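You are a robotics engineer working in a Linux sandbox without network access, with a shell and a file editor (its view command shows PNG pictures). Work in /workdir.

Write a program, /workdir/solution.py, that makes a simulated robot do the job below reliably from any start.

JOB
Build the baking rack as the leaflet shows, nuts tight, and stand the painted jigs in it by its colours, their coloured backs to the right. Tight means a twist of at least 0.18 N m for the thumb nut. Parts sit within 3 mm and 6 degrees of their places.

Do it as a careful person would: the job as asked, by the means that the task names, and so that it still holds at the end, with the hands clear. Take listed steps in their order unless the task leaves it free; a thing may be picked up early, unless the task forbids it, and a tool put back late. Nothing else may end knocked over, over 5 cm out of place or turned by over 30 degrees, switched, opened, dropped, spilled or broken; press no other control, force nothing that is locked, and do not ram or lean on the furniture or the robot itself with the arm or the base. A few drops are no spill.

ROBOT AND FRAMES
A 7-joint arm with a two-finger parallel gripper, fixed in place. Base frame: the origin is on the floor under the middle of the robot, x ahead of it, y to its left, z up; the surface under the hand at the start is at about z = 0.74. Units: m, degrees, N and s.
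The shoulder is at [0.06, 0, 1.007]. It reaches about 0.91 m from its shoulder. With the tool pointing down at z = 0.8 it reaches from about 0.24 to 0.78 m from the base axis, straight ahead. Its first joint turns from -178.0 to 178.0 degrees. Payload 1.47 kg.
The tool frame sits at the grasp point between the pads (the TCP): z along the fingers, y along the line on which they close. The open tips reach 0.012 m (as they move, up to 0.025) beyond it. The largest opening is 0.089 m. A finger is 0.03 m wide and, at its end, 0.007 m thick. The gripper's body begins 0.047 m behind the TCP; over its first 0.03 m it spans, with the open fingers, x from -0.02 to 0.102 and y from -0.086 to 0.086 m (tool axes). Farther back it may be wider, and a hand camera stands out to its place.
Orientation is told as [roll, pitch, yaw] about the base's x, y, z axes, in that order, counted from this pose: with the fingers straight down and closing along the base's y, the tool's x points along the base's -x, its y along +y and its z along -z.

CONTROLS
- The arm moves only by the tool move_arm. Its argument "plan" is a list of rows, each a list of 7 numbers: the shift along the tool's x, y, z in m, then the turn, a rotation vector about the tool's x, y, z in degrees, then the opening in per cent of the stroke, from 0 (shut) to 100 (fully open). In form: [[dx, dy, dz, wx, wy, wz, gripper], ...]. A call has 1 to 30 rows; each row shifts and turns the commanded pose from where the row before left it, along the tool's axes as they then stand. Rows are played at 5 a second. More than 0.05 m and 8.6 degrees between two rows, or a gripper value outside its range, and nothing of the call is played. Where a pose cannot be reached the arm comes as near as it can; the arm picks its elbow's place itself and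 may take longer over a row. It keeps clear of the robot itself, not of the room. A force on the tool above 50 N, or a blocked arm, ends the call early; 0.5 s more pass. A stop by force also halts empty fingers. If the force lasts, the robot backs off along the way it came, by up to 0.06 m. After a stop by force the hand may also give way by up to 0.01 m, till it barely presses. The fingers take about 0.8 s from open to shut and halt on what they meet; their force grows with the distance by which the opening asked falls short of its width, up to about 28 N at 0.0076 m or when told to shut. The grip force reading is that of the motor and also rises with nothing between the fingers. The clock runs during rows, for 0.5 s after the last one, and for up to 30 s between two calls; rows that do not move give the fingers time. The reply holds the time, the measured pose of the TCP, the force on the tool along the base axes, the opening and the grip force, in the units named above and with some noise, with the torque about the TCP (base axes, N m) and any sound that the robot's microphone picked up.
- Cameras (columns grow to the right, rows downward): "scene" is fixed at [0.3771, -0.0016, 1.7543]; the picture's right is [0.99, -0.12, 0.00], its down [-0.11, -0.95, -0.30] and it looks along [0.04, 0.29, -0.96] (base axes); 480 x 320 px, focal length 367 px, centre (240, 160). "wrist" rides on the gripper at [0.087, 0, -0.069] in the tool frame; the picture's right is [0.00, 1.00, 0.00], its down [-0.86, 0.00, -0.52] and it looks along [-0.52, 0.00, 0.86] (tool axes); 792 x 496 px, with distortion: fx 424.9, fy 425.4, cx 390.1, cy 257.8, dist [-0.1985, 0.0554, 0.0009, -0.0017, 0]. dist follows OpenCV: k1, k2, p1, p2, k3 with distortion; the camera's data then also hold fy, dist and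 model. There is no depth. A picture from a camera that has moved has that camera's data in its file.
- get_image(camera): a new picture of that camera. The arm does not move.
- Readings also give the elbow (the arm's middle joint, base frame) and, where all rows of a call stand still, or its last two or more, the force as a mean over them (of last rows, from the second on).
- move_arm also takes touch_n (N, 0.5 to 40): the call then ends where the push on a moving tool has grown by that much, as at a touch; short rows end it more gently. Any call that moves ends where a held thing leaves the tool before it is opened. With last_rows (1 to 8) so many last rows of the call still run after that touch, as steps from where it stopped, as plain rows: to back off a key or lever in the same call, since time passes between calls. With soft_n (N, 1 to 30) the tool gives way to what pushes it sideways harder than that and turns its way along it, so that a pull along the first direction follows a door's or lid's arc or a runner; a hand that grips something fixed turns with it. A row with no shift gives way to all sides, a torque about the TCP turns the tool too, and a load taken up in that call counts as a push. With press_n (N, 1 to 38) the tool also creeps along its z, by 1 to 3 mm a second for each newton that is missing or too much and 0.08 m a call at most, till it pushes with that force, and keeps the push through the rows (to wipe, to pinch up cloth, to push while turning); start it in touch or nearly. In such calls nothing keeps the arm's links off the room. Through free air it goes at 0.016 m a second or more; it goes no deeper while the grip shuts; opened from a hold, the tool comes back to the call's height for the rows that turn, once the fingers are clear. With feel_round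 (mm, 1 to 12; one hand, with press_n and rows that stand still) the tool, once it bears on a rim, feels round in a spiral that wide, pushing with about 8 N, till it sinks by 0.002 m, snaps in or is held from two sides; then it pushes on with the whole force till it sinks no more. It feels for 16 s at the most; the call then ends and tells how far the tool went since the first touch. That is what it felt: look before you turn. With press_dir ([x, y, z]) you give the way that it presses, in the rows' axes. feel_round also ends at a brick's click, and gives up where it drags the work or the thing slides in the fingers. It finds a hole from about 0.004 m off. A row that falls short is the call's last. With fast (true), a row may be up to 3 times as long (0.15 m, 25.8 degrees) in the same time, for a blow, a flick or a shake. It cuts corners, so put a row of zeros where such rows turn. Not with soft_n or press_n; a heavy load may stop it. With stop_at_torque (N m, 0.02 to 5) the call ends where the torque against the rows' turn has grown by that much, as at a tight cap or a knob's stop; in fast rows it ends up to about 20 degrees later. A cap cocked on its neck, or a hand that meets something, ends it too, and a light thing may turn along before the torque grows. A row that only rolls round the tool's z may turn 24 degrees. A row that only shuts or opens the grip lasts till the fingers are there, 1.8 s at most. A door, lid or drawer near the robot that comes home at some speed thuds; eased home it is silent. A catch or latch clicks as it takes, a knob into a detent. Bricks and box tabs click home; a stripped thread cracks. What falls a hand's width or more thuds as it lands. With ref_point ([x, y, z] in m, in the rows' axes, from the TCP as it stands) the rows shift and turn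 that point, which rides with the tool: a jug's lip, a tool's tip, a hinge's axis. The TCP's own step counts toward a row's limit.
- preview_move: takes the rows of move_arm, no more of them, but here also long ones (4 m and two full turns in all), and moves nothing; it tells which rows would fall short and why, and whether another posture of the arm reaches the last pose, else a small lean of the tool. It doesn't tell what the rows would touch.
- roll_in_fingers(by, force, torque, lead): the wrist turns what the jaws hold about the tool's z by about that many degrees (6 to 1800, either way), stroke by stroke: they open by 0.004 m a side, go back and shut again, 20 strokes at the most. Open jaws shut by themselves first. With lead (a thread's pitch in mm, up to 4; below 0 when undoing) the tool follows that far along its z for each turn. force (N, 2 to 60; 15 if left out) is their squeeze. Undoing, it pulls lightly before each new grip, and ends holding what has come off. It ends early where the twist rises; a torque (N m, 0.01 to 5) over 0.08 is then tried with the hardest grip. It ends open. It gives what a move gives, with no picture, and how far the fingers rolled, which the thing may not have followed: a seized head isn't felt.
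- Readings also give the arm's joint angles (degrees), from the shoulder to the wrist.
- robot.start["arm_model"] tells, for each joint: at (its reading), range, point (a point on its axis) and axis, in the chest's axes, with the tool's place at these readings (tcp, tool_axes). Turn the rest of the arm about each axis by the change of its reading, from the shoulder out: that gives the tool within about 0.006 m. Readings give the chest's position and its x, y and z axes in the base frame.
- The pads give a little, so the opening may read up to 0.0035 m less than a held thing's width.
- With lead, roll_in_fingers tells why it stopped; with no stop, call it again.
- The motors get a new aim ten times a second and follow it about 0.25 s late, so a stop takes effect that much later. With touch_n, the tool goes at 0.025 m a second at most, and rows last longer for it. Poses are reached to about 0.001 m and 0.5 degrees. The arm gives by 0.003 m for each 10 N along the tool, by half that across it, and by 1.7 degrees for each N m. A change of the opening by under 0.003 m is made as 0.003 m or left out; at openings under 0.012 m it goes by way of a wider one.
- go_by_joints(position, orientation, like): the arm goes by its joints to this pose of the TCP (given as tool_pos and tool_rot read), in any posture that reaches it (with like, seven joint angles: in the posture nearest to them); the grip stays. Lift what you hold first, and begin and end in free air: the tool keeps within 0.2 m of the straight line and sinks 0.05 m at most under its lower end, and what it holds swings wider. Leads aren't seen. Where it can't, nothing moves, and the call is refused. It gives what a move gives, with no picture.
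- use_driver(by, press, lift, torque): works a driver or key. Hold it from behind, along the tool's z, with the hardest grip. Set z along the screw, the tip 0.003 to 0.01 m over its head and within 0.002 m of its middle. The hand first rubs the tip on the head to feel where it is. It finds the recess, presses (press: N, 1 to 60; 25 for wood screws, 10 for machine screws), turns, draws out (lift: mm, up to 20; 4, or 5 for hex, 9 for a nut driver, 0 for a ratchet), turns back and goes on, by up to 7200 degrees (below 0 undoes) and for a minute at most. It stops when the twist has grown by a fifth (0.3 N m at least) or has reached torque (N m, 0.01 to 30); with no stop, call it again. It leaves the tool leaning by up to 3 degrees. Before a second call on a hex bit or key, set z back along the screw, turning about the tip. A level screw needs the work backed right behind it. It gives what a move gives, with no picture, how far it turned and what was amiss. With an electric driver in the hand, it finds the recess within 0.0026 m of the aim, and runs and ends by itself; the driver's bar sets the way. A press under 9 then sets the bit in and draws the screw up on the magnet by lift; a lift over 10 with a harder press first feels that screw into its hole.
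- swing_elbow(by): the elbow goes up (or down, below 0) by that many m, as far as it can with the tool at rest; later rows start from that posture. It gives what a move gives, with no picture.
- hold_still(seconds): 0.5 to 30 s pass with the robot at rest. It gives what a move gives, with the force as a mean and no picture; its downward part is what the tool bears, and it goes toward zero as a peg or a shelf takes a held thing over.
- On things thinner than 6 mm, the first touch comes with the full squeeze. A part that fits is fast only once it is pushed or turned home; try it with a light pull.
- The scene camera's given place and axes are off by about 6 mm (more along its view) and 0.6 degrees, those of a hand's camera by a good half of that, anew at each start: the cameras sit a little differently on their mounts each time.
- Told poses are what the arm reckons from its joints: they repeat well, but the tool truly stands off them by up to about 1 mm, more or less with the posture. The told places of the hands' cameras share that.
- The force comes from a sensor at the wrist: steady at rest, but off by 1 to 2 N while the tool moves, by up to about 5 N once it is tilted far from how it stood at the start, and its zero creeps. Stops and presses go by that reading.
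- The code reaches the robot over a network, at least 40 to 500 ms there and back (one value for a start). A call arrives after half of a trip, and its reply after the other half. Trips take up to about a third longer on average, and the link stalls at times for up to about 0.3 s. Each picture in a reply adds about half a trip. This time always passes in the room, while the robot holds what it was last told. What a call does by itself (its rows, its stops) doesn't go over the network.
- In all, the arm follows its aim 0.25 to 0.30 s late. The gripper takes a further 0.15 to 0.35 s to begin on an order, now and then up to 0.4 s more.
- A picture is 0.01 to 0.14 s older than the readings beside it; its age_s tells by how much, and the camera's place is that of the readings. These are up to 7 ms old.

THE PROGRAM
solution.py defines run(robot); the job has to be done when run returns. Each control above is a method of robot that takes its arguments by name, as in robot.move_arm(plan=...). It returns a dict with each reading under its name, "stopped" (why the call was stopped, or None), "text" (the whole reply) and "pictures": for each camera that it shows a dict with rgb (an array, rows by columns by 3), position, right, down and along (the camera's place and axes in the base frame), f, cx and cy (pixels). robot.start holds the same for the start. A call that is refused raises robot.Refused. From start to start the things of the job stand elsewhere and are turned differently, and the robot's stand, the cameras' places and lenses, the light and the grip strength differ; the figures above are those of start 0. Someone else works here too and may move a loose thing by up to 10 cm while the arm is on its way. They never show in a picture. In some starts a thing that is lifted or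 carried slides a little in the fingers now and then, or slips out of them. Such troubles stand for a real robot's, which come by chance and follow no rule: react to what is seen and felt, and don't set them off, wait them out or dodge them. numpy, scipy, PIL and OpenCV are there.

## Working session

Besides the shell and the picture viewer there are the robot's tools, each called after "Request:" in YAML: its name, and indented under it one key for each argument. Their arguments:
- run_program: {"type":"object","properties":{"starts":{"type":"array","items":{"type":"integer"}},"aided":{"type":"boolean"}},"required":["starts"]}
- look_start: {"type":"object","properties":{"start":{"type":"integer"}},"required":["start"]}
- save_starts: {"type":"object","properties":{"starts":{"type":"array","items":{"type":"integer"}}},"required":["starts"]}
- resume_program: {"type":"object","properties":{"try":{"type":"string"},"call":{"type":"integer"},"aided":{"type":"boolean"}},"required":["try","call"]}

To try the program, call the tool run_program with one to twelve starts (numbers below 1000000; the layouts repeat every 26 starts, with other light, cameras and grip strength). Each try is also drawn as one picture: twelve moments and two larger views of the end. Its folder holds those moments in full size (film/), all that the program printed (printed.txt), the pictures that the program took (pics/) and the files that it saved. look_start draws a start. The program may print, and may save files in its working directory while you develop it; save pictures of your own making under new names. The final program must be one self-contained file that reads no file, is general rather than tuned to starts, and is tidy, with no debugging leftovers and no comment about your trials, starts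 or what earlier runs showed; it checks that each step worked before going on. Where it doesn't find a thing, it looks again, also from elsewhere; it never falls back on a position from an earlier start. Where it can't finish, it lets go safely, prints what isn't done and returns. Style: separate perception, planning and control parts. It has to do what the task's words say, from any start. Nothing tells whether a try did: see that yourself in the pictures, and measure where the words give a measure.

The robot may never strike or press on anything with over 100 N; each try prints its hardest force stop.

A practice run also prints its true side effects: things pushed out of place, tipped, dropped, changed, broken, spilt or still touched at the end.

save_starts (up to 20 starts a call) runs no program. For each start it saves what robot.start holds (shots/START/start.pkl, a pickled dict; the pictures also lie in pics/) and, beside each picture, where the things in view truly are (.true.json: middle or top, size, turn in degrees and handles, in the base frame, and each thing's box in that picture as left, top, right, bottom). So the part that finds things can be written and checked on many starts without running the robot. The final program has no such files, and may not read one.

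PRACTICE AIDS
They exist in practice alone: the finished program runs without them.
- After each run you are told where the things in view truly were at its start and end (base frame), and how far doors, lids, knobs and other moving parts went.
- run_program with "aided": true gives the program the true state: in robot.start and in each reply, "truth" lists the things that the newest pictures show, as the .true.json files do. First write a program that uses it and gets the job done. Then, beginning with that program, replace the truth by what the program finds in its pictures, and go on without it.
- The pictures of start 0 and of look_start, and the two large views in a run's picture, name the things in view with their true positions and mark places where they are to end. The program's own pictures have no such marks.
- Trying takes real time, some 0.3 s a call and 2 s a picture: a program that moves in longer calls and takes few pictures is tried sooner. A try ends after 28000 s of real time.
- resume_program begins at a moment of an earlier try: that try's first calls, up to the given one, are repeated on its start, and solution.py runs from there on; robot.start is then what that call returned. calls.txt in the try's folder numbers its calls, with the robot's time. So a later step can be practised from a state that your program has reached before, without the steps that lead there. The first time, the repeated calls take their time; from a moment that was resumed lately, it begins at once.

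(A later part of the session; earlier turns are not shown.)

```bash
cd /workdir && cat src/40_search.py src/45_scene.py
```

```text
# ======================================================================================
# Perception: finding things
# ======================================================================================

NOMINAL_TABLE_HEIGHT = 0.74
GOOD_FIT = 0.35                                   # the least quality of a fit that counts as found


class PlanMap:
    """How far the views agree that a level plane shows some labels: from -1 (no) to 1 (yes)."""

    CELL = 4 * MM

    def __init__(self, views, labels, height, centre, radius, against=-1):
        steps = np.arange(-radius, radius, self.CELL)
        self.origin = np.array([centre[0] - radius, centre[1] - radius, height])
        points = self.origin + np.dstack([*np.meshgrid(steps + radius, steps + radius),
                                          np.zeros((len(steps),) * 2)])
        total = weights = 0
        for view in views:
            pixels, seen = view.unhidden(points)
            shown = view.label_at(pixels)
            seen &= shown & (labels | against) != 0
            total = total + seen * np.where(shown & labels, 1, -1)
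            weights = weights + seen
        self.values = (total / (weights + 0.1)).astype(np.float32)

    def at(self, points):
        cells = np.clip(np.round((points - self.origin) / self.CELL).astype(int), 0, len(self.values) - 1)
        return self.values[cells[..., 1], cells[..., 0]]

    def take_rectangle(self, length, width):
        """The pose and score of the best rectangle of that size, which then leaves the map."""
        size, best = len(self.values), (-np.inf,)
        inner = tuple(int(side / self.CELL / 2) * 2 + 1 for side in (length, width))
        outer = (inner[0] + 4, inner[1] + 4)
        for yaw in np.arange(0, 180, 3.0):
            turn = cv2.getRotationMatrix2D((size / 2, size / 2), yaw, 1)
            turned = cv2.warpAffine(self.values, turn, (size, size))
            inside, both = (cv2.boxFilter(turned, -1, box, normalize=False) for box in (inner, outer))
            scores = inside / np.prod(inner) - 0.3 * (both - inside) / (np.prod(outer) - np.prod(inner))
            _, score, _, at = cv2.minMaxLoc(scores)
            if score > best[0]:
                best = score, yaw, cv2.invertAffineTransform(turn) @ (*at, 1)
        score, yaw, at = best
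        corners = cv2.boxPoints((tuple(at), inner, yaw))
        cv2.fillConvexPoly(self.values, np.round(corners).astype(np.int32), -0.5)
        return flat_pose(*(self.origin + self.CELL * np.append(at, 0)), yaw), score


# The labels, height, length and width of the top by which a large thing is found.
TOPS = {STAND: (PLATE | STUD, 0.008, 0.25, 0.125), BAR: (BAR_TOP | HOLE, 0.028, 0.236, 0.018),
        HOLDER: (HOLDER_TOP | HOLE, 0.03, 0.22, 0.086), PEG_BOARD: (WOOD, 0.012, 0.229, 0.106),
        OTHER_BOARD: (WOOD, 0.012, 0.251, 0.128), LEAFLET: (PAPER, 0.005, 0.42, 0.04)}


def find_large(views, shape, table, centre, radius, tries=2):
    """The places of this shape on the table within `radius` of `centre`, the likeliest first."""
    labels, height, length, width = TOPS[shape]
    plan = PlanMap(views, labels, table + height, centre, radius + length / 2)
    found = []
    for _ in range(tries):
        top, score = plan.take_rectangle(length, width)
        if score < 0.2:
            break
        foot = shifted(top, -height * Z)
        turns = {STAND: (0, 180), LEAFLET: (0, 180), BAR: (0,)}.get(shape, (90,))
        lead = -0.02 * Y if shape is LEAFLET else np.zeros(3)
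        fits = [fit(views, shape, foot @ pose(rot(Z, turn)) @ pose(p=lead), LEVEL, (16, 10, 6, 4, 3))
                for turn in turns]
        place, evidence = max(fits, key=lambda result: result[1].support)
        if distance(place[:2, 3], centre[:2]) < radius:
            found.append((score + evidence.quality, Thing(shape, place, views=views[:1], quality=evidence.quality)))
    return [thing for _, thing in sorted(found, key=lambda pair: -pair[0])]


def match_faces(views, shape, turns, places, blocks):
    """For many poses at once: how much of the surface falls on pixels with its labels."""
    points = np.einsum("nij,kj->nki", turns, shape.marks) + places[:, None]
    normals = np.einsum("nij,kj->nki", turns, shape.mark_normals)
    scores = np.zeros(len(turns))
    for view in views:
        if view.unhidden(places[:1], blocks)[1][0]:
            pixels, seen = view.project(points)
            labels = view.label_at(pixels)
            worth = np.select([labels & shape.mark_labels != 0, labels & (shape.body | FINGER) != 0],
                              [1, 0.1], -1)
            facing = np.maximum(normals @ unit(view.eye - places[0]), 0)
            scores += (worth * facing * seen).sum(axis=1)
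    return scores


def search_pose(views, shape, point, blocks):
    """Finds the pose of a small part of which only a point within it is known."""
    rng = np.random.default_rng(0)
    anchor = JIG_HEAD if shape is JIG else np.zeros(3)
    turns = Rotation.random(700 if shape is JIG else 250, rng).as_matrix()
    anchors = np.tile(point, (len(turns), 1))
    if shape is LONG_SPACER:
        anchors[1:] += turns[1:, :, 2] * rng.uniform(-0.02, 0.02, (len(turns) - 1, 1))
    for spread in (1, 0.7, 0.45, 0.3, 0):
        scores = match_faces(views[:4], shape, turns, anchors - turns @ anchor, blocks)
        best = []
        for k in np.argsort(-scores)[:200]:
            axes = slice(None) if shape is JIG else slice(2, 3)
            if all(np.abs(turns[k] - turns[j])[:, axes].max() > 0.25 for j in best):
                best.append(k)
            if len(best) == 8:
                break
        if spread:
            jitter = rng.normal(size=(len(best), 40, 6)) * spread
            jitter[:, 0] = 0
            anchors = (anchors[best, None] + 3.5 * MM * jitter[..., :3]).reshape(-1, 3)
            turns = (Rotation.from_rotvec(0.25 * jitter[..., 3:].reshape(-1, 3)).as_matrix()
                     @ np.repeat(turns[best], 40, axis=0))
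    fits = [fit(views, shape, pose(turns[k], anchors[k] - turns[k] @ anchor), blocks=blocks)
            for k in best[:3]]
    return max(fits, key=lambda result: result[1].support)


def nearest_views(views, point, blocks, count=6):
    showing = [view for view in views if view.unhidden(point[None], blocks)[1][0]]
    return sorted(showing, key=lambda view: distance(view.eye, point))[:count]


def jig_colour(views, place):
    points = apply(place, JIG.marks[JIG.mark_labels == PAINT])
    labels = np.concatenate([view.label_at(view.project(points)[0]) for view in views])
    return max(COLOURS, key=lambda name: np.count_nonzero(labels == COLOURS[name]))


def cover(mask, view, thing):
    """Marks the pixels that a small part accounts for."""
    pixels, seen = view.project(apply(thing.pose, thing.shape.points[::2]))
    if seen.any():
        hull = cv2.convexHull(np.round(pixels).astype(np.int32))
        cv2.fillConvexPoly(mask, hull, 1)
        cv2.polylines(mask, [hull], True, 1, 5)


KINDS = ((BRASS | BRASS_END, (LONG_SPACER, SHORT_SPACER)), (KNURL | NUT_TOP, (NUT,)),
         (PAINT | BELLY | EYE, (JIG,)))


def unexplained(view, labels, things):
    """Per pixel: 1 where it shows the labels, -1 where not, 0 where a known small part is."""
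    known = np.zeros(view.labels.shape[1:], np.uint8)
    for thing in things:
        if thing.shape in SMALL_PARTS:
            cover(known, view, thing)
    region = cv2.morphologyEx(view.region(labels), cv2.MORPH_CLOSE, np.ones((9, 9), np.uint8))
    return np.where(known, 0, 2 * region.astype(np.int8) - 1).astype(np.int8)


def blob_rays(view, votes, table):
    """Points at all likely heights on the rays through the unexplained blobs of one view."""
    solid = cv2.morphologyEx((votes > 0).astype(np.uint8), cv2.MORPH_OPEN, np.ones((5, 5), np.uint8))
    _, _, stats, centroids = cv2.connectedComponentsWithStats(solid)
    heights = table + np.arange(0.005, 0.115, 0.003)
    rays = [view.pose[:3, :3] @ view.camera.ray(centroid)
            for centroid, area in zip(centroids[1:], stats[1:, cv2.CC_STAT_AREA]) if area > 60]
    return [view.eye + ray * ((heights - view.eye[2]) / ray[2])[:, None] for ray in rays if ray[2] < 0]


def discover(views, things, wanted, table, allowed):
    """The parts of the wanted shapes that are not yet among `things`; `allowed` tests their places."""
    blocks = Blocks(thing for thing in things if thing.shape not in SMALL_PARTS)
    found = []
    for labels, shapes in KINDS:
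        refuted = []
        for _ in range(30 if set(shapes) & set(wanted) else 0):
            votes = [unexplained(view, labels, things + found) for view in views]
            rays = [ray for view, vote in zip(views, votes) for ray in blob_rays(view, vote, table)]
            if not rays:
                break
            points = np.vstack(rays)
            ayes = noes = 0
            for view, vote in zip(views, votes):
                pixels, seen = view.unhidden(points, blocks)
                soft = cv2.blur(vote.astype(np.float32), (13, 13))
                value = seen * cv2.remap(soft, pixels[None].astype(np.float32), None, 0)[0]
                ayes, noes = ayes + np.maximum(value, 0), noes + np.maximum(-value, 0)
            scores = np.where(allowed(points) & (ayes > 1.2), (ayes - 2 * noes) / (ayes + noes + 1), 0)
            for point in refuted:
                scores[np.linalg.norm(points - point, axis=1) < 0.015] = 0
            if scores.max() < 0.15:
                break
            point = points[scores.argmax()]
            near = nearest_views(views, point, blocks)
            fits = [(shape, *search_pose(near, shape, point, blocks)) for shape in shapes]
            shape, place, evidence = max(fits, key=lambda result: result[2].support)
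            thing = Thing(shape, place, jig_colour(near, place) if shape is JIG else "", near, evidence.quality)
            apart = all(distance(thing.centre, other.centre) > 0.008 for other in things + found
                        if other.shape in SMALL_PARTS)
            if evidence.quality > GOOD_FIT and apart:
                found.append(thing)
            else:
                refuted.append(point)
    return found


# ======================================================================================
# Perception: the scene
# ======================================================================================

PART_COUNTS = {BAR: 2, LONG_SPACER: 2, SHORT_SPACER: 2, NUT: 4, JIG: 10}
BACKGROUND = FLOOR | TABLE | WOOD | PAPER | PLATE | BRIGHT_METAL | FLANK
ON_THE_TABLE = trust((2 * MM, 2 * MM, 0.1 * MM), (0.02, 0.02, 1))
FAR_ON_THE_TABLE = trust((15 * MM, 15 * MM, 0.1 * MM), (0.02, 0.02, 10))


def bare_share(views, part, blocks):
    """The share of the part's visible surface at whose place the views show the background."""
    points, normals = apply(part.pose, part.shape.marks), part.shape.mark_normals @ part.pose[:3, :3].T
    bare = total = 0
    for view in views:
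        pixels, seen = view.unhidden(points, blocks)
        seen &= normals @ unit(view.eye - part.centre) > 0.3
        bare += np.count_nonzero(view.label_at(pixels[seen]) & BACKGROUND)
        total += np.count_nonzero(seen)
    return bare / (total + 5)


def find_hold(view, shape, hold):
    """The tool's pose in the frame of the part that it holds, and how well the picture bears it out."""
    start, axes = view.tool @ inverse(hold), view.tool[:3, :3]
    firm = fit([view], shape, start, trust((0.5 * MM, 0.3 * MM, 0.5 * MM), (0.4, 1, 0.6), axes), (6, 4, 3))
    options = [firm]
    for turn, slide in ((0, 0), (0, 5), (15, 0), (-15, 0)):
        pivot = view.tool @ pose(p=0.015 * Z)
        slid = shifted(pivot @ pose(rot(Y, turn)) @ inverse(pivot) @ start, -slide * MM * Z)
        spin = 8 if shape is JIG else 0.6
        options.append(fit([view], shape, slid, trust((3 * MM, 0.3 * MM, 4 * MM), (1, 12, spin), axes),
                           (20, 14, 9, 6, 4, 3)))
        if firm[1].quality > 0.6 and not options[-1][1].quality > firm[1].quality + 0.05:
            break
    place, evidence = max(options, key=lambda result: result[1].quality + 0.08 * (result is firm))
    return inverse(place) @ view.tool, evidence.quality


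class Scene:
    """Where all things are, as far as the pictures have shown."""

    def __init__(self, camera, robot):
        self.camera, self.robot = camera, robot
        self.table = NOMINAL_TABLE_HEIGHT
        self.things, self.stand, self.table_map = [], None, None
        self.lost = 0                             # how many parts the last search did not find

    def all(self, shape):
        return [thing for thing in self.things if thing.shape is shape]

    def others(self, *things):
        return [thing for thing in self.things if thing not in things]

    def missing(self):
        return sum(max(0, count - len(self.all(shape))) for shape, count in PART_COUNTS.items())

    def on_table(self, points):
        return self.table_map.at(points) > 0.018

    def in_work_area(self, points):
        inside = (self.table_map.at(points) > -0.02) & (np.linalg.norm(points - self.stand.centre, axis=-1) < 0.48)
        for board in self.all(OTHER_BOARD):
            inside &= (np.abs(apply(inverse(board.pose), points))[..., :2] > (0.064, 0.125)).any(axis=-1)
        for leaflet in self.all(LEAFLET):
            x, y, z = np.moveaxis(apply(inverse(leaflet.pose), points), -1, 0)
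            inside &= (np.abs(x) > 0.21) | (y < 0.577 * z - 0.003)
        return inside

    # ---- the first survey

    def find_stand(self, views, centre, radius):
        stands = [stand for stand in find_large(views, STAND, self.table, centre, radius) if stand.quality > 0.05]
        if stands:
            self.things, self.stand = stands[:1], stands[0]
        return bool(stands)

    def find_furniture(self, views):
        """Finds the large things round the stand, and with them the camera's true place."""
        def find(shape, tries, radius=0.42):
            return find_large(views, shape, self.table, self.stand.centre, radius, tries)

        exact = [self.stand] + find(HOLDER, 1) + [bar for bar in find(BAR, 3) if bar.quality > 0.1][:2]
        calibrate(self.camera, views, exact, (8, 6, 4, 3, 3))
        self.table = float(np.mean([thing.pose[2, 3] for thing in exact]))
        boards = sorted(find(PEG_BOARD, 2, 0.55), key=lambda board: distance(board.centre, self.stand.centre))
        for board in boards[1:]:
            board.shape = OTHER_BOARD
            board.pose = fit(views, OTHER_BOARD, board.pose, LEVEL, (16, 10, 6))[0]
        leaflets = [leaflet for leaflet in find(LEAFLET, 2, 0.8) if
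                    leaflet.pose[:3, 1] @ unit(self.stand.centre - self.robot) > 0.5]
        self.things = exact + boards + leaflets
        self.map_table(views)

    def map_table(self, views):
        """Maps how far each spot lies inside the table's edge."""
        plan = PlanMap(views, TABLE | WOOD, self.table, self.stand.centre, 0.55, FLOOR | PLATE | FINGER)
        wood = cv2.morphologyEx(np.uint8(plan.values > 0.3), cv2.MORPH_OPEN, np.ones((3, 3), np.uint8))
        _, parts, stats, _ = cv2.connectedComponentsWithStats(wood)
        largest = parts == 1 + stats[1:, cv2.CC_STAT_AREA].argmax()
        top = cv2.fillConvexPoly(np.zeros_like(wood), cv2.convexHull(cv2.findNonZero(np.uint8(largest))), 1)
        inward, outward = (cv2.distanceTransform(mask, cv2.DIST_L2, 5) for mask in (top, 1 - top))
        plan.values = (inward - outward) * plan.CELL
        self.table_map = plan

    # ---- keeping up with changes

    def update(self, views, held=None):
        """Brings the things into line with new views. Tells whether one of them had moved or gone."""
        changed = False
        for thing in self.others(held):
            if thing.shape in (STAND, HOLDER, BAR) and not thing.built_in:
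                changed |= self.follow_large(thing, views)
        for part in self.others(held):
            if part.shape in SMALL_PARTS and not part.built_in:
                changed |= self.follow_part(part, views)
        if len(views) > 1:
            self.look_for_more(views)
        return changed

    def look_for_more(self, views):
        if len(self.all(BAR)) < PART_COUNTS[BAR]:
            for bar in find_large(views, BAR, self.table, self.stand.centre, 0.42, 3):
                if bar.quality > GOOD_FIT and all(distance(bar.centre, other.centre) > 0.015
                                                  for other in self.all(BAR)):
                    self.things.append(bar)
        shapes = [shape for shape in SMALL_PARTS if len(self.all(shape)) < PART_COUNTS[shape]]
        for part in discover(views, self.things, shapes, self.table, self.in_work_area):
            self.settle(part)
            self.things.append(part)

    def move_large(self, thing, place):
        """Moves a large thing, and with the stand all that is built onto it."""
        motion = place @ inverse(thing.pose)
        for rider in self.things:
            if rider is thing or (rider.built_in and thing is self.stand):
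                rider.pose = motion @ rider.pose

    def follow_large(self, thing, views):
        bars = [bar for bar in self.all(BAR) if bar.built_in and thing is self.stand]
        riders = [(BAR, inverse(thing.pose) @ bar.pose) for bar in bars]
        blocks = Blocks(self.others(thing))
        lifted = thing.shape is BAR and (thing.pose[2, 3] > self.table + 2 * MM or not thing.views)

        def refit(start, prior, reaches):
            return fit(views, thing.shape, start, trust(3 * MM, 2) if lifted else prior, reaches, blocks, riders)

        place, evidence = refit(thing.pose, ON_THE_TABLE, (8, 5, 3, 3))
        if evidence.seen < 60:
            return False
        if evidence.quality < GOOD_FIT:
            starts = [thing.pose]
            if len(views) > 1:
                starts += [found.pose for found in find_large(views, thing.shape, self.table, thing.centre, 0.13)
                           if all(distance(found.centre, other.centre) > 0.015 for other in self.others(thing))]
            place, evidence = max([(place, evidence)] + [refit(start, FAR_ON_THE_TABLE, (24, 16, 10, 6, 4, 3))
                                                         for start in starts], key=lambda result: result[1].quality)
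        thing.quality = evidence.quality
        if evidence.quality < GOOD_FIT - 0.15:
            if thing.shape is BAR and evidence.quality < 0 and len(views) > 1:
                self.things.remove(thing)
            return evidence.quality < -0.1
        if place[2, 3] < self.table + 2 * MM and place[2, 2] > 0.998:
            place = level(place, place[2, 3])
        rim = thing.skin[::50]
        moved = np.linalg.norm(apply(place @ inverse(thing.pose), rim) - rim, axis=1).max()
        self.move_large(thing, place)
        thing.views = views[:1]
        return moved > 3 * MM

    def follow_part(self, part, views):
        blocks = Blocks(self.others(part))
        showing = [view for view in nearest_views(views, part.centre, blocks, 4)
                   if distance(view.eye, part.centre) < (0.45 if len(views) > 1 else 0.3)]
        if not showing:
            return False
        before = part.centre
        together = nearest_views(showing + part.views, part.centre, None, 4)
        place, _ = fit(together, part.shape, part.pose, reaches=(7, 5, 3, 3), blocks=blocks)
        agreed = fit(showing, part.shape, place, reaches=(3,), blocks=blocks)[1]
        fresh, alone = place, agreed
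        if agreed.quality < 0.65 and len(together) > len(showing):
            fresh, alone = fit(showing, part.shape, part.pose, reaches=(14, 9, 6, 4, 3), blocks=blocks)
        if alone.quality < GOOD_FIT + 0.1 and len(showing) > 1:
            fresh, alone = max((fresh, alone), search_pose(showing, part.shape, part.centre, blocks),
                               key=lambda result: result[1].quality - 0.1 * (result[1] is not alone))
        apart = all(distance(replace(part, pose=fresh).centre, other.centre) > 0.008
                    for other in self.others(part) if other.shape in SMALL_PARTS)
        if agreed.quality > max(GOOD_FIT, alone.quality - 0.15):
            part.pose, part.views, part.quality = place, together, agreed.quality
        elif alone.quality > GOOD_FIT + 0.1 and alone.seen > 25 and apart:
            part.pose, part.views, part.quality = fresh, showing, alone.quality
        elif bare_share(showing, part, blocks) > 0.35:
            self.things.remove(part)
            return True
        else:
            part.views, part.quality = part.views or showing, agreed.quality
        if part.shape is JIG and len(part.views) > 1 and part.quality > GOOD_FIT:
            part.colour = jig_colour(part.views, part.pose)
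        self.settle(part)
        return distance(before, part.centre) > 3 * MM

    def slots(self):
        """The mouths of all slots, each way round, with the thing that they are in."""
        mouths = [(holder, (x, y, HOLDER_HEIGHT)) for holder in self.all(HOLDER) for x, y in HOLDER_SLOTS]
        mouths += [(bar, (x, 0, BAR_HEIGHT)) for bar in self.all(BAR) for x in BAR_SLOTS]
        return [(base, pose(rot(Z, turn), np.array(at) * MM)) for base, at in mouths for turn in (0, 180)]

    def ground_under(self, part):
        ground = self.table
        for thing in self.others(part):
            if thing.shape not in (*SMALL_PARTS, LEAFLET):
                for place, half in thing.shape.boxes:
                    local = apply(inverse(thing.pose @ place), part.centre)
                    if (np.abs(local[:2]) < half[:2]).all() and local[2] > half[2]:
                        ground = max(ground, part.centre[2] - local[2] + half[2])
        return ground

    def settle(self, part):
        """A part that nearly rests on a level top, or stands in a slot, is taken to do so exactly."""
        gap, axis = part.skin[:, 2].min() - self.ground_under(part), part.pose[:3, 2]
        if part.shape is JIG and axis[2] > 0.9:
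            for base, mouth in self.slots():
                seat = base.pose @ mouth @ JIG_IN_SLOT
                if distance(apply(seat, JIG_HEAD), part.centre) < 8 * MM and turn_between(seat, part.pose) < 40:
                    turn = turn_onto(seat[:3, 2], axis) @ seat[:3, :3]
                    part.pose = pose(turn, part.centre - turn @ JIG_HEAD)
        elif abs(gap) < 3 * MM:
            if part.shape is not JIG and abs(axis[2]) > 0.988:
                part.pose = pose(turn_onto(axis, Z * np.sign(axis[2])) @ part.pose[:3, :3], part.pose[:3, 3])
            if part.shape is not JIG or gap < 0:
                part.pose = shifted(part.pose, (self.ground_under(part) - part.skin[:, 2].min()) * Z)
```

```bash
cd /workdir && cat src/50_reach.py
```

```text
# ======================================================================================
# Planning: where the arm can be
# ======================================================================================

FULL_OPENING = 0.0888


class Kinematics:
    """The arm's joints, from the model that the robot gives. All methods take many postures."""

    FREE = [0, 1, 3, 4, 5, 6]                     # the third joint is chosen, not solved for

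    def __init__(self, start):
        model = start["arm_model"]
        chest = pose(np.array(start["chest axes"]).T, start["chest position"])
        self.home, self.limits = np.array(model["at"]), np.array(model["range"])
        self.points = apply(chest, model["point"])
        self.axes = unit(model["axis"]) @ chest[:3, :3].T
        self.tool = chest @ pose(axes_from(model["tool_axes"][2], model["tool_axes"][0]), model["tcp"])
        self.shoulder = self.points[1]
        self.known_postures = {}
        self.span = distance(self.points[1], self.points[3]) + distance(self.points[3], self.points[5])

    def forward(self, postures):
        """The tool's poses, and a point on each joint's axis and its direction."""
        angles = np.radians(postures - self.home)[..., None, None]
        skews = np.cross(np.eye(3), self.axes[:, None])
        steps = np.tile(np.eye(4), (len(postures), 7, 1, 1))
        steps[..., :3, :3] += np.sin(angles) * skews + (1 - np.cos(angles)) * (skews @ skews)
        steps[..., :3, 3] = self.points - (steps[..., :3, :3] @ self.points[..., None])[..., 0]
        for k in range(1, 7):
            steps[:, k] = steps[:, k - 1] @ steps[:, k]
        points = (steps[..., :3, :3] @ self.points[..., None])[..., 0] + steps[..., :3, 3]
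        return steps[:, 6] @ self.tool, points, (steps[..., :3, :3] @ self.axes[..., None])[..., 0]

    def solve(self, target, seeds, rounds=22):
        """The postures near the seeds that put the tool on the target, and which of them do."""
        postures = np.array(seeds, float)
        for _ in range(rounds):
            tools, points, axes = self.forward(postures)
            turn = target[:3, :3] @ tools[:, :3, :3].transpose(0, 2, 1)
            angle = np.arccos(np.clip((np.einsum("nii->n", turn) - 1) / 2, -1, 1))
            turn = unit((turn - turn.transpose(0, 2, 1))[:, (2, 0, 1), (1, 2, 0)]) * angle[:, None]
            error = np.hstack([target[:3, 3] - tools[:, :3, 3], 0.25 * turn])
            slopes = np.dstack([np.cross(axes, tools[:, None, :3, 3] - points), 0.25 * axes])[:, self.FREE]
            if np.abs(error).max() < 0.02 * MM:
                break
            step = np.linalg.solve(slopes @ slopes.transpose(0, 2, 1) + 1e-4 * np.eye(6),
                                   slopes @ error[..., None])[..., 0]
            step *= np.minimum(1, 0.5 / (np.abs(step).max(axis=1, keepdims=True) + 1e-9))
            postures[:, self.FREE] += np.degrees(step)
            postures = (postures + 180) % 360 - 180
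        valid = (np.linalg.norm(error, axis=1) < 0.5 * MM) & (self.slack(postures).min(axis=1) > 3)
        return postures, valid

    def slack(self, postures):
        return np.minimum(postures - self.limits[:, 0], self.limits[:, 1] - postures)

    def tool_at(self, posture):
        return self.forward(posture[None])[0][0]

    def postures_near(self, target):
        """As `postures`, but for any target close to this one."""
        key = (*np.round(target[:3, :3] * 8).ravel(), *np.round(target[:3, 3] / 0.025))
        if key not in self.known_postures:
            self.known_postures[key] = self.postures(target)[:4]
        return self.known_postures[key]

    def postures(self, target, swivels=(0, 30, -30, 60, -60)):
        """Postures that reach the target, each with a cost, the easiest first."""
        if distance(apply(target, (0, 0, -0.247)), self.shoulder) > self.span + 0.076:
            return []
        bearing = heading(target[:3, 3] - self.shoulder)
        seeds = [(bearing - swivel / 2, 15, swivel, 95, roll, bend, spin)
                 for swivel in swivels
                 for roll, bend in ((0, 70), (80, 60), (-80, 60), (0, -30)) for spin in (-90, 90)]
        postures, valid = self.solve(target, seeds)
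        postures = postures[valid][np.unique(np.round(postures[valid] / 3), axis=0, return_index=True)[1]]
        costs = ((postures[:, 2] / 60) ** 2 + (postures[:, 4] / 90) ** 2 + (postures[:, 6] / 200) ** 2
                 + (np.maximum(0, 1 - self.slack(postures) / 25) ** 2).sum(axis=1) * 3
                 + np.maximum(0, 1 - postures[:, 3] / 45) * 3 + (postures[:, 1] < -60) * 2)
        return [(costs[k], postures[k]) for k in np.argsort(costs)]

    def undersides(self, postures):
        """Points on the underside of the links beyond the upper arm."""
        _, points, axes = self.forward(postures)
        elbow, wrist = points[:, 3], points[:, 5]
        balls = [elbow + share * (wrist - elbow) for share in (0, 0.2, 0.4)]
        balls += [wrist - back * axes[:, 4] for back in (0.05, 0.1, 0.16, 0.22)]
        balls += [wrist + side * axes[:, 5] for side in (-0.025, 0.025)]
        ball = np.vstack([circle(60, 0, count=10), circle(44, -44, count=8), [(0, 0, -62)]]) * MM
        return (np.stack(balls, axis=1)[:, :, None] + ball).reshape(-1, 3)


def block_points(blocks, spacing):
    """Points all over blocks that are given by their x, y and z ranges in millimetres."""
    points = []
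    for ranges in np.reshape(blocks, (-1, 3, 2)):
        steps = [np.linspace(low, high, int(abs(high - low) / spacing) + 2) for low, high in ranges]
        grid = np.stack(np.meshgrid(*steps), axis=-1).reshape(-1, 3)
        points.append(grid[(grid[..., None] == ranges).any(axis=(1, 2))] * MM)
    return np.vstack(points)


@dataclass
class Hand:
    """Points on the hand, in the tool's frame: close together on the fingers, fewer on the rest."""
    corners: np.ndarray
    fingers: np.ndarray
    rest: np.ndarray

    def holding(self, points):
        return Hand(self.corners, self.fingers, np.vstack([self.rest, thinned(points, 8 * MM)]))

    def lowest(self, tool):
        return min(apply(tool, points)[:, 2].min() for points in (self.corners, self.rest))


@functools.lru_cache(64)
def hand_between(narrow, wide, margin=0):
    """The hand with its fingers anywhere between two openings, `margin` millimetres stouter."""
    inner, outer = narrow / 2 / MM, wide / 2 / MM + margin
    tip, root = fingertip(narrow) / MM, fingertip(wide) / MM
    rest = [(-23, 23, -52, 52, -80, -36), (-38, 38, -52, 52, -150, -72),                 # body
            (-57, -30, -19, 19, -112, -73), (-43, 43, -43, 43, -292, -145),
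            (76, 112, -22, 22, -94, -56), (32, 92, -19, 19, -125, -87),                  # camera
            (-18, 18, -outer - 45, outer + 45, -90, root - 53)]                          # linkage
    pads, fingers = [], []
    for side in (1, -1):
        pads.append((-15 - margin, 15 + margin, side * inner, side * (outer + 7.6), root - 38, tip))
        fingers += [(-11 - margin, 11 + margin, side * (inner + 7), side * (outer + 13), root - 38, root - 14),
                    (-19 - margin, 19 + margin, side * (inner + 2), side * (outer + 25), root - 56, root - 35)]
    return Hand(block_points(pads + fingers, 100),
                np.vstack([block_points(pads, 3.5), block_points(fingers, 6)]), block_points(rest, 14))


ROBOT_FOOT = Shape("robot's foot").block(75, 75, 300, 330, 0).finish(8)


class Terrain:
    """The height of all things, seen from above. What is clear of it can be reached from above."""

    def __init__(self, things, table, robot):
        foot = Thing(ROBOT_FOOT, pose(p=(*robot[:2], table)))
        points = np.vstack([thing.skin for thing in [*things, foot]])
        self.origin = points[:, :2].min(axis=0) - 12 * MM
        self.size = ((points[:, :2].max(axis=0) - self.origin) / MM + 12).astype(np.int32)   # in millimetres
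        heights = np.full(self.size.prod(), table, np.float32)
        np.maximum.at(heights, self.cells(points), points[:, 2].astype(np.float32))
        self.fine, self.coarse = (
            cv2.dilate(heights.reshape(self.size[::-1]), cv2.getStructuringElement(cv2.MORPH_ELLIPSE, size))
            .ravel() for size in ((4, 4), (15, 15)))

    def cells(self, points):
        column, row = (np.clip((points[..., k] - self.origin[k]) / MM, 0, self.size[k] - 1).astype(np.int32)
                       for k in (0, 1))
        return row * self.size[0] + column

    def height_at(self, points):
        return self.fine[self.cells(points)]

    def gaps(self, poses, points, heights):
        """For each pose, the least height of the points over the terrain."""
        placed = points @ poses[:, :3, :3].transpose(0, 2, 1) + poses[:, None, :3, 3]
        return (placed[..., 2] - heights[self.cells(placed)]).min(axis=1, initial=1)

    def clears(self, tools, hand, gap=0.0):
        """For each pose of the tool, whether the hand is clear of everything."""
        left = np.arange(len(tools))
        for points, heights, least in ((hand.corners, self.fine, 0), (hand.rest, self.coarse, 3 * MM),
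                                       (hand.fingers, self.fine, 0)):
            left = left[self.gaps(tools[left], points, heights) > least + gap]
        return np.isin(np.arange(len(tools)), left)


TRAVEL_HEIGHT = 0.145         # over the table, of the lowest point of the hand and of what it holds


@dataclass
class Station:
    """A pose of the tool, and a free pose above it with the posture for that."""
    tool: np.ndarray
    above: np.ndarray
    posture: np.ndarray
    cost: float
    opening: float = 0.0


class Reach:
    """Finds postures and routes among a fixed set of things."""

    def __init__(self, kinematics, things, table):
        self.kinematics, self.table = kinematics, table
        self.terrain = Terrain(things, table, kinematics.shoulder)

    def links_clear(self, postures):
        points = self.kinematics.undersides(np.array(postures))
        return self.terrain.gaps(np.eye(4)[None], points, self.terrain.coarse)[0] > 0

    def station(self, tool, hand):
        """How to come straight down to this pose from the travel height; None if there is no way."""
        rise = max(0.0, self.table + TRAVEL_HEIGHT - hand.lowest(tool))
        for cost, posture in self.kinematics.postures_near(tool):
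            way = [posture]
            for share in (0, 0.3, 0.65, 1):
                solved, valid = self.kinematics.solve(shifted(tool, share * rise * Z), way[-1:], 7)
                if not valid[0] or np.abs(solved[0] - way[-1]).max() > 45:
                    break
                way.append(solved[0])
            else:
                if self.links_clear(way[1:]):
                    return Station(tool, shifted(tool, rise * Z), way[-1], cost)
        return None

    def sweep_clear(self, start, end, hand):
        """Whether the arm may turn all its joints evenly from one posture to the other."""
        postures = np.linspace(start, end, int(np.abs(end - start).max() / 3) + 3)
        tools = self.kinematics.forward(postures)[0]
        gaps = self.terrain.gaps(tools, hand.rest, self.terrain.coarse)
        lows = np.array([hand.lowest(tool) for tool in tools])
        return (gaps.min() > min(0.03, gaps[0] - 0.004, gaps[-1] - 0.004)
                and lows.min() > min(self.table + TRAVEL_HEIGHT, lows[0], lows[-1]) - 0.012
                and self.links_clear(postures[1:-1]))

    def route(self, start, end, hand):
        """The postures to pass on the way from `start` to `end`; None if no way is clear."""
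        if self.sweep_clear(start, end, hand):
            return [end]
        lifts = []
        for posture in (start, end):
            tool = self.kinematics.tool_at(posture)
            inward = unit((self.kinematics.shoulder - tool[:3, 3]) * (1, 1, 0))
            inward *= np.clip(distance(tool[:2, 3], self.kinematics.shoulder[:2]) - 0.42, -0.05, 0.1)
            for up in (0.05, 0.13):
                solved, valid = self.kinematics.solve(shifted(tool, inward + up * Z), [posture])
                lifts.append(list(solved[valid]))
        middle = (start + end) / 2
        middle[1:6] = (-5, 0, 100, 0, 80)
        options = [lifts[0], lifts[2], lifts[0] + lifts[2], lifts[1] + lifts[3], [middle],
                   lifts[1] + [middle], [middle] + lifts[3], lifts[1] + [middle] + lifts[3]]
        for option in options:
            way = [start, *option, end]
            if all(self.sweep_clear(a, b, hand) for a, b in zip(way, way[1:])):
                return way[1:]
        return None

    def viewpoints(self, mount, target, span, headroom, blocks):
        """The stations from which the camera looks at the target, with the side that it is on."""
        hand, found = hand_between(FULL_OPENING, FULL_OPENING), []
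        for slant, cost in ((31, 0), (14, 0.5), (48, 1)):
            for azimuth in range(0, 360, 30):
                back = rot(Z, azimuth) @ rot(Y, slant) @ Z
                tool = pose(axes_from(-back, np.cross(back, Z)), target + span * back) @ inverse(mount)
                tool = shifted(tool, back / back[2] * max(0, self.table + headroom - hand.lowest(tool)))
                if self.terrain.clears(tool[None], hand, 0.02)[0]:
                    hidden = blocks.hide(apply(tool, mount[:3, 3]), target[None] + 5 * MM * Z)[0]
                    found += [(back, Station(tool, tool, posture, cost + effort + 4 * hidden))
                              for effort, posture in self.kinematics.postures(tool, (0,))[:1]
                              if self.links_clear([posture])]
            if sum(station.cost < 2.5 for _, station in found) >= 7:
                break
        return found
```

```bash
cd /workdir && cat src/55_grasps.py
```

```text
# ======================================================================================
# Planning: grasps, transfers and drags
# ======================================================================================

JIG_EDGES = rot(Y, 9)         # x runs across a jig's head from its belly to its back

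# Where the part's point may lie on the pads: across them and back from their tips, in millimetres.
PAD_POINTS = np.array([(0, 12), (0, 8), (0, 6.2), (0, 5), (0, 4)] + [
    (side * across, back) for across, back in ((6, 8), (9, 5.5), (10.5, 4.3), (11.6, 3.3), (8, 3.5))
    for side in (1, -1)])

# How much more than a part's width the fingers open, the room around them in millimetres, the cost.
FINGER_ROOM = ((4.5 * MM, 0, 2.2), (9 * MM, 0, 0.7), (9 * MM, 3, 0.0))


@dataclass
class Grasp:
    hold: np.ndarray          # the tool's pose in the frame of the part
    width: float              # of the part between the pads
    cost: float = 0.0
    square: bool = False      # along the part's axis, which passes through the TCP
    family: tuple = ()        # grasps of one family differ only by a symmetry of the part


def is_upright(thing):
    return thing.pose[2, 2] > 0.9


def pinches(thing):
    """The ways to pinch a part: its point between the pads, the line on which they close, the
    direction of the fingers at no lean, its width there, and a name."""
    shape, up = thing.shape, thing.pose[2, :3]
    if shape is BAR:
        return [(np.array([x, 0, 19]) * MM, side * Y, -Z, BAR_WIDTH * MM, (x, side))
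                for x in (0, 15, -15, 30, -30, 45, -45) for side in (1, -1)]
    if shape is JIG:
        ways = []
        for name, point, across, ahead, width in (
                ("flanks", JIG_HEAD, Y, -JIG_IN_SLOT[2, :3], JIG_THICKNESS * MM),
                ("edges", np.array([-4.6, 0, 22]) * MM, JIG_EDGES[:, 0], -JIG_EDGES[:, 2], 21.5 * MM)):
            if abs(across @ up) < 0.6 and not is_upright(thing):
                across = unit(across - (across @ up) * up)
            along = axes_from(across, ahead)[:, 0]
            ways += [(point, side * across, along, width, (name, side)) for side in (1, -1)]
        return ways
    first = heading(up) + 90 if abs(up[2]) < 0.9999 else 0
    if shape is NUT:
        points, width = [(2.7, -1)], NUT_WIDTH
    else:
        heights = (shape.length / 2 - 6, 0) if shape is SHORT_SPACER else (17, 8, 0)
        points, width = [(end * height, -end) for height in heights for end in (1, -1)], SPACER_WIDTH
    return [(height * MM * Z, direction(first + turn), way * Z, width * MM, (height, way))
            for height, way in points for turn in range(0, 360, 15)]


def tilt_cost(drop):
    """The cost of a hand whose fingers point down by this share of their length."""
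    tilt = np.degrees(np.arccos(np.clip(drop, -1, 1)))
    return np.where(tilt < 93, 0.6 * (tilt / 45) ** 2, np.inf)


def all_grasps(thing, terrain):
    """The grasps of a part at which the fingertips have room."""
    grasps = []
    across, back = PAD_POINTS.T
    pad_costs = 0.25 * np.maximum(0, 8 - np.minimum(back, 15 - abs(across))) + 0.03 * abs(across) - 0.02 * back
    leans = {BAR: (0,), NUT: range(-165, 181, 15)}.get(thing.shape, range(-105, 106, 15))
    for point, closing, ahead, width, name in pinches(thing):
        slope = np.degrees(abs(np.arcsin(np.clip(thing.pose[2, :3] @ closing, -1, 1))))
        if slope > 40:
            continue
        spots = np.column_stack([across * MM, 0 * across, fingertip(width) - back * MM])
        cost = slope / 15 + (abs(point[0]) / 0.02 if thing.shape is BAR else 0)
        for lean in leans:
            along = rot(closing, lean) @ ahead
            drop = -thing.pose[2, :3] @ along
            if drop < 0.1:
                continue
            holds = np.tile(pose(np.column_stack([np.cross(closing, along), closing, along])), (len(spots), 1, 1))
            holds[:, :3, 3] = point - spots @ holds[0, :3, :3].T
            gaps = terrain.gaps(thing.pose @ holds, hand_between(width, width).corners, terrain.fine)
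            costs = pad_costs + cost + tilt_cost(drop)
            grasps += [Grasp(holds[k], width, costs[k], lean == 0 and across[k] == 0, (name, lean, k))
                       for k in np.flatnonzero(gaps > 0)]
    return grasps


def way_out(tool):
    """The direction nearest to straight up in which the open fingers slide off a part."""
    return unit(Z - tool[:3, 1] * tool[2, 1])


@dataclass
class Goal:
    """A pose for a part. It begins to go onto its studs or into its slot `depth` above that pose."""
    offset: np.ndarray        # the pose, in the frame of the base if there is one
    cost: float = 0.0
    base: Thing = None        # what it goes onto or into, other than the table
    depth: float = 0.0
    final: bool = False

    @property
    def pose(self):
        return self.base.pose @ self.offset if self.base else self.offset


@dataclass
class Transfer:
    part: Thing
    grasp: Grasp
    pick: Station
    goal: Goal
    place: Station
    cost: float
    choices: list             # the goals from which the goal was chosen


@dataclass
class Slide:
    """The hand slides a thing over the table: in a grasp, or else under the shut fingers."""
    part: Thing
    grasp: Grasp
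    pick: Station
    end: np.ndarray           # the tool's pose at the end
    cost: float


@dataclass
class Tightening:
    """The hand grips a nut that is already on its stud, and runs it down."""
    part: Thing
    grasp: Grasp
    pick: Station
    goal: Goal
    cost: float = 0.0


class Planner:
    """Plans how to move one part among the other things."""

    def __init__(self, kinematics, part, others, table):
        self.part = part
        self.reach = Reach(kinematics, others, table)
        self.terrain = self.reach.terrain

    def grasps(self):
        grasps = all_grasps(self.part, self.terrain)
        for grasp, tool in itertools.product(grasps, self.part.failed_picks):
            grasp.cost += 1.5 * np.allclose((self.part.pose @ grasp.hold)[:3, :3], tool[:3, :3], atol=0.2)
        return grasps

    def room(self, tools, width):
        """For each pose of the tool: the cost of its want of room, and how far the fingers open."""
        costs, openings = np.full(len(tools), np.inf), np.zeros(len(tools))
        left = np.arange(len(tools))
        for play, margin, cost in FINGER_ROOM:
            left = left[self.terrain.clears(tools[left], hand_between(width, width + play, margin))]
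            costs[left], openings[left] = cost, width + play
        return costs, openings

    def loaded_hand(self, grasp):
        return hand_between(grasp.width, grasp.width).holding(apply(inverse(grasp.hold), self.part.shape.skin))

    def station(self, tool, grasp, limit=np.inf):
        """The station at which the fingers take or leave the part, if it costs less than `limit`."""
        (cost,), (opening,) = self.room(tool[None], grasp.width)
        if cost >= limit or not self.reach.kinematics.postures_near(tool):
            return None
        station = self.reach.station(tool, self.loaded_hand(grasp))
        if station:
            station.cost, station.opening = station.cost + cost, opening
        return station if station and station.cost < limit else None

    def square_pick(self, limit):
        """A grasp along the part's axis that costs less than `limit`, and its station; else None."""
        for grasp in sorted(self.grasps, key=lambda grasp: grasp.cost):
            if grasp.square and (station := self.station(self.part.pose @ grasp.hold, grasp, limit - grasp.cost)):
                return grasp, station
        return None

    def easy_to_take(self):
        """Whether the part stands upright with room for a plain grasp from above."""
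        rising = self.part.pose[2, 2]
        return (rising if self.part.shape in (NUT, JIG) else abs(rising)) > 0.98 and self.square_pick(1.5)

    def placing(self, grasp, goals, limit=np.inf):
        """The best of the goals for the part in this grasp, and its station; None if none will do."""
        tools = np.array([goal.pose for goal in goals]).reshape(-1, 4, 4) @ grasp.hold
        costs = [goal.cost for goal in goals] + tilt_cost(-tools[:, 2, 2]) + 3 * np.abs(tools[:, 2, 1])
        usable = np.flatnonzero(costs < limit)
        usable = usable[self.terrain.gaps(tools[usable], hand_between(grasp.width, grasp.width).corners,
                                          self.terrain.fine) > 0]
        best, count = None, 0
        for k in usable[np.argsort(costs[usable], kind="stable")]:
            if costs[k] >= limit - 0.1 or count >= 12:
                break
            station = self.station(tools[k], grasp, limit - costs[k])
            if station:
                station.cost += costs[k]
                best, limit = (goals[k], station), station.cost
            count += best is not None
        return best

    def transfer(self, goals, square=False, limit=12.0):
        """The cheapest transfer to one of the goals; None if none costs less than `limit`."""
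        grasps = [grasp for grasp in self.grasps if grasp.square or not square]
        if not grasps or not goals:
            return None
        kinds = np.unique(np.round([[*goal.pose[2, :3], goal.cost] for goal in goals], 2), axis=0)
        drops = -np.array([grasp.hold[:3, 2] for grasp in grasps]) @ kinds[:, :3].T
        rest = (tilt_cost(drops) + kinds[:, 3]).min(axis=1)
        best, placings, count = None, {}, 0
        for k in np.argsort(rest + [grasp.cost for grasp in grasps], kind="stable"):
            grasp = grasps[k]
            if grasp.cost + rest[k] >= limit - 0.15 or count >= 40:
                break
            if grasp.family in placings:
                rest[k] = placings[grasp.family][1].cost if placings[grasp.family] else np.inf
            if grasp.cost + rest[k] >= limit:
                continue
            pick = self.station(self.part.pose @ grasp.hold, grasp, limit - grasp.cost - rest[k])
            if not pick:
                continue
            if grasp.family not in placings:
                placings[grasp.family] = self.placing(grasp, goals, limit - grasp.cost)
            count += best is not None
            if placings[grasp.family]:
                goal, place = placings[grasp.family]
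                if grasp.cost + pick.cost + place.cost < limit:
                    limit = grasp.cost + pick.cost + place.cost
                    spin = inverse(goal.pose) @ place.tool @ inverse(grasp.hold)
                    goal = replace(goal, offset=goal.offset @ spin)
                    best = Transfer(self.part, grasp, pick, goal, place, limit, goals)
        return best

    def free_shifts(self, on_table):
        """The straight shifts by which the part can slide without meeting a thing or an edge."""
        skin, shifts = thinned(self.part.skin, 2 * MM), []
        ground = self.terrain.height_at(self.part.centre)
        lengths = np.arange(0, 0.131, 0.005)
        for angle in range(0, 360, 15):
            way = lengths[:, None] * direction(angle)
            hits = (self.terrain.height_at(skin + way[:, None]) > np.maximum(skin[:, 2], ground) + MM).sum(axis=1)
            level = np.abs(self.terrain.height_at(self.part.centre + way) - ground) < 3 * MM
            passable = np.minimum.accumulate(level & (hits <= np.minimum.accumulate(hits) + 2))
            shifts += list(way[passable & (hits == 0) & on_table(self.part.centre + way)
                               & (np.arange(len(way)) % 2 == 1)])
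        return np.array(shifts).reshape(-1, 3)

    def presses(self):
        """The poses in which the shut fingers bear on the top of the part, with their costs."""
        skin = self.part.skin
        top = np.append(self.part.centre[:2],
                        skin[np.linalg.norm((skin - self.part.centre)[:, :2], axis=1) < 5 * MM, 2].max())
        for lean, spot, cost in ((0, 0, 0), (0, 7, 0.3), (0, -7, 0.3), (0, 11, 0.8), (0, -11, 0.8),
                                 (20, -15, 1.5), (-20, 15, 1.5)):
            for yaw in range(0, 360, 15):
                axes = rot(Z, yaw) @ TOOL_DOWN @ rot(Y, -lean)
                yield pose(axes, top - axes @ (spot * MM, 0, fingertip(0))), cost

    def drag(self, on_table):
        """The best drag to where the part can be pinched from above; None if there is none."""
        shifts = self.free_shifts(on_table)
        bare = all_grasps(self.part, Terrain([], self.terrain.height_at(self.part.centre), np.zeros(3)))
        if not len(shifts) or not bare:
            return None
        samples = {grasp.family[:2]: grasp for grasp in sorted(bare, key=lambda grasp: -grasp.cost)}
        samples = sorted(samples.values(), key=lambda grasp: grasp.cost)[:14]
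        moves = np.array([pose(p=shift) for shift in (np.zeros(3), *shifts)])
        rooms = np.array([self.room(moves @ self.part.pose @ grasp.hold, grasp.width)[0] for grasp in samples])
        here, *there = rooms.min(axis=0) + 2 * np.minimum(rooms, 2).mean(axis=0)
        costs = np.where(np.array(there) < here - 0.5, there + 15 * np.linalg.norm(shifts, axis=1), np.inf)
        tools, press_costs = map(np.array, zip(*self.presses()))
        hand = hand_between(0, 0)
        usable = self.terrain.clears(tools, hand)
        press_costs = press_costs + ~self.terrain.clears(tools, hand_between(0, 0, 3))
        stations = [self.reach.station(tool, hand) for tool in tools[usable]]
        options = sorted(((cost + station.cost, station) for cost, station in zip(press_costs[usable], stations)
                          if station), key=lambda option: option[0])
        best = None
        for k in np.argsort(costs)[:60]:
            path = np.array([pose(p=shift) for shift in np.linspace(0 * shifts[k], shifts[k], 12)])
            for cost, station in options:
                if costs[k] + cost >= (best.cost if best else np.inf):
                    break
                if self.terrain.clears(path @ station.tool, hand).all() and self.reach.kinematics.solve(
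                        path[-1] @ station.tool, [station.posture])[1][0]:
                    best = Slide(self.part, None, station, path[-1] @ station.tool, costs[k] + cost)
        return best
```

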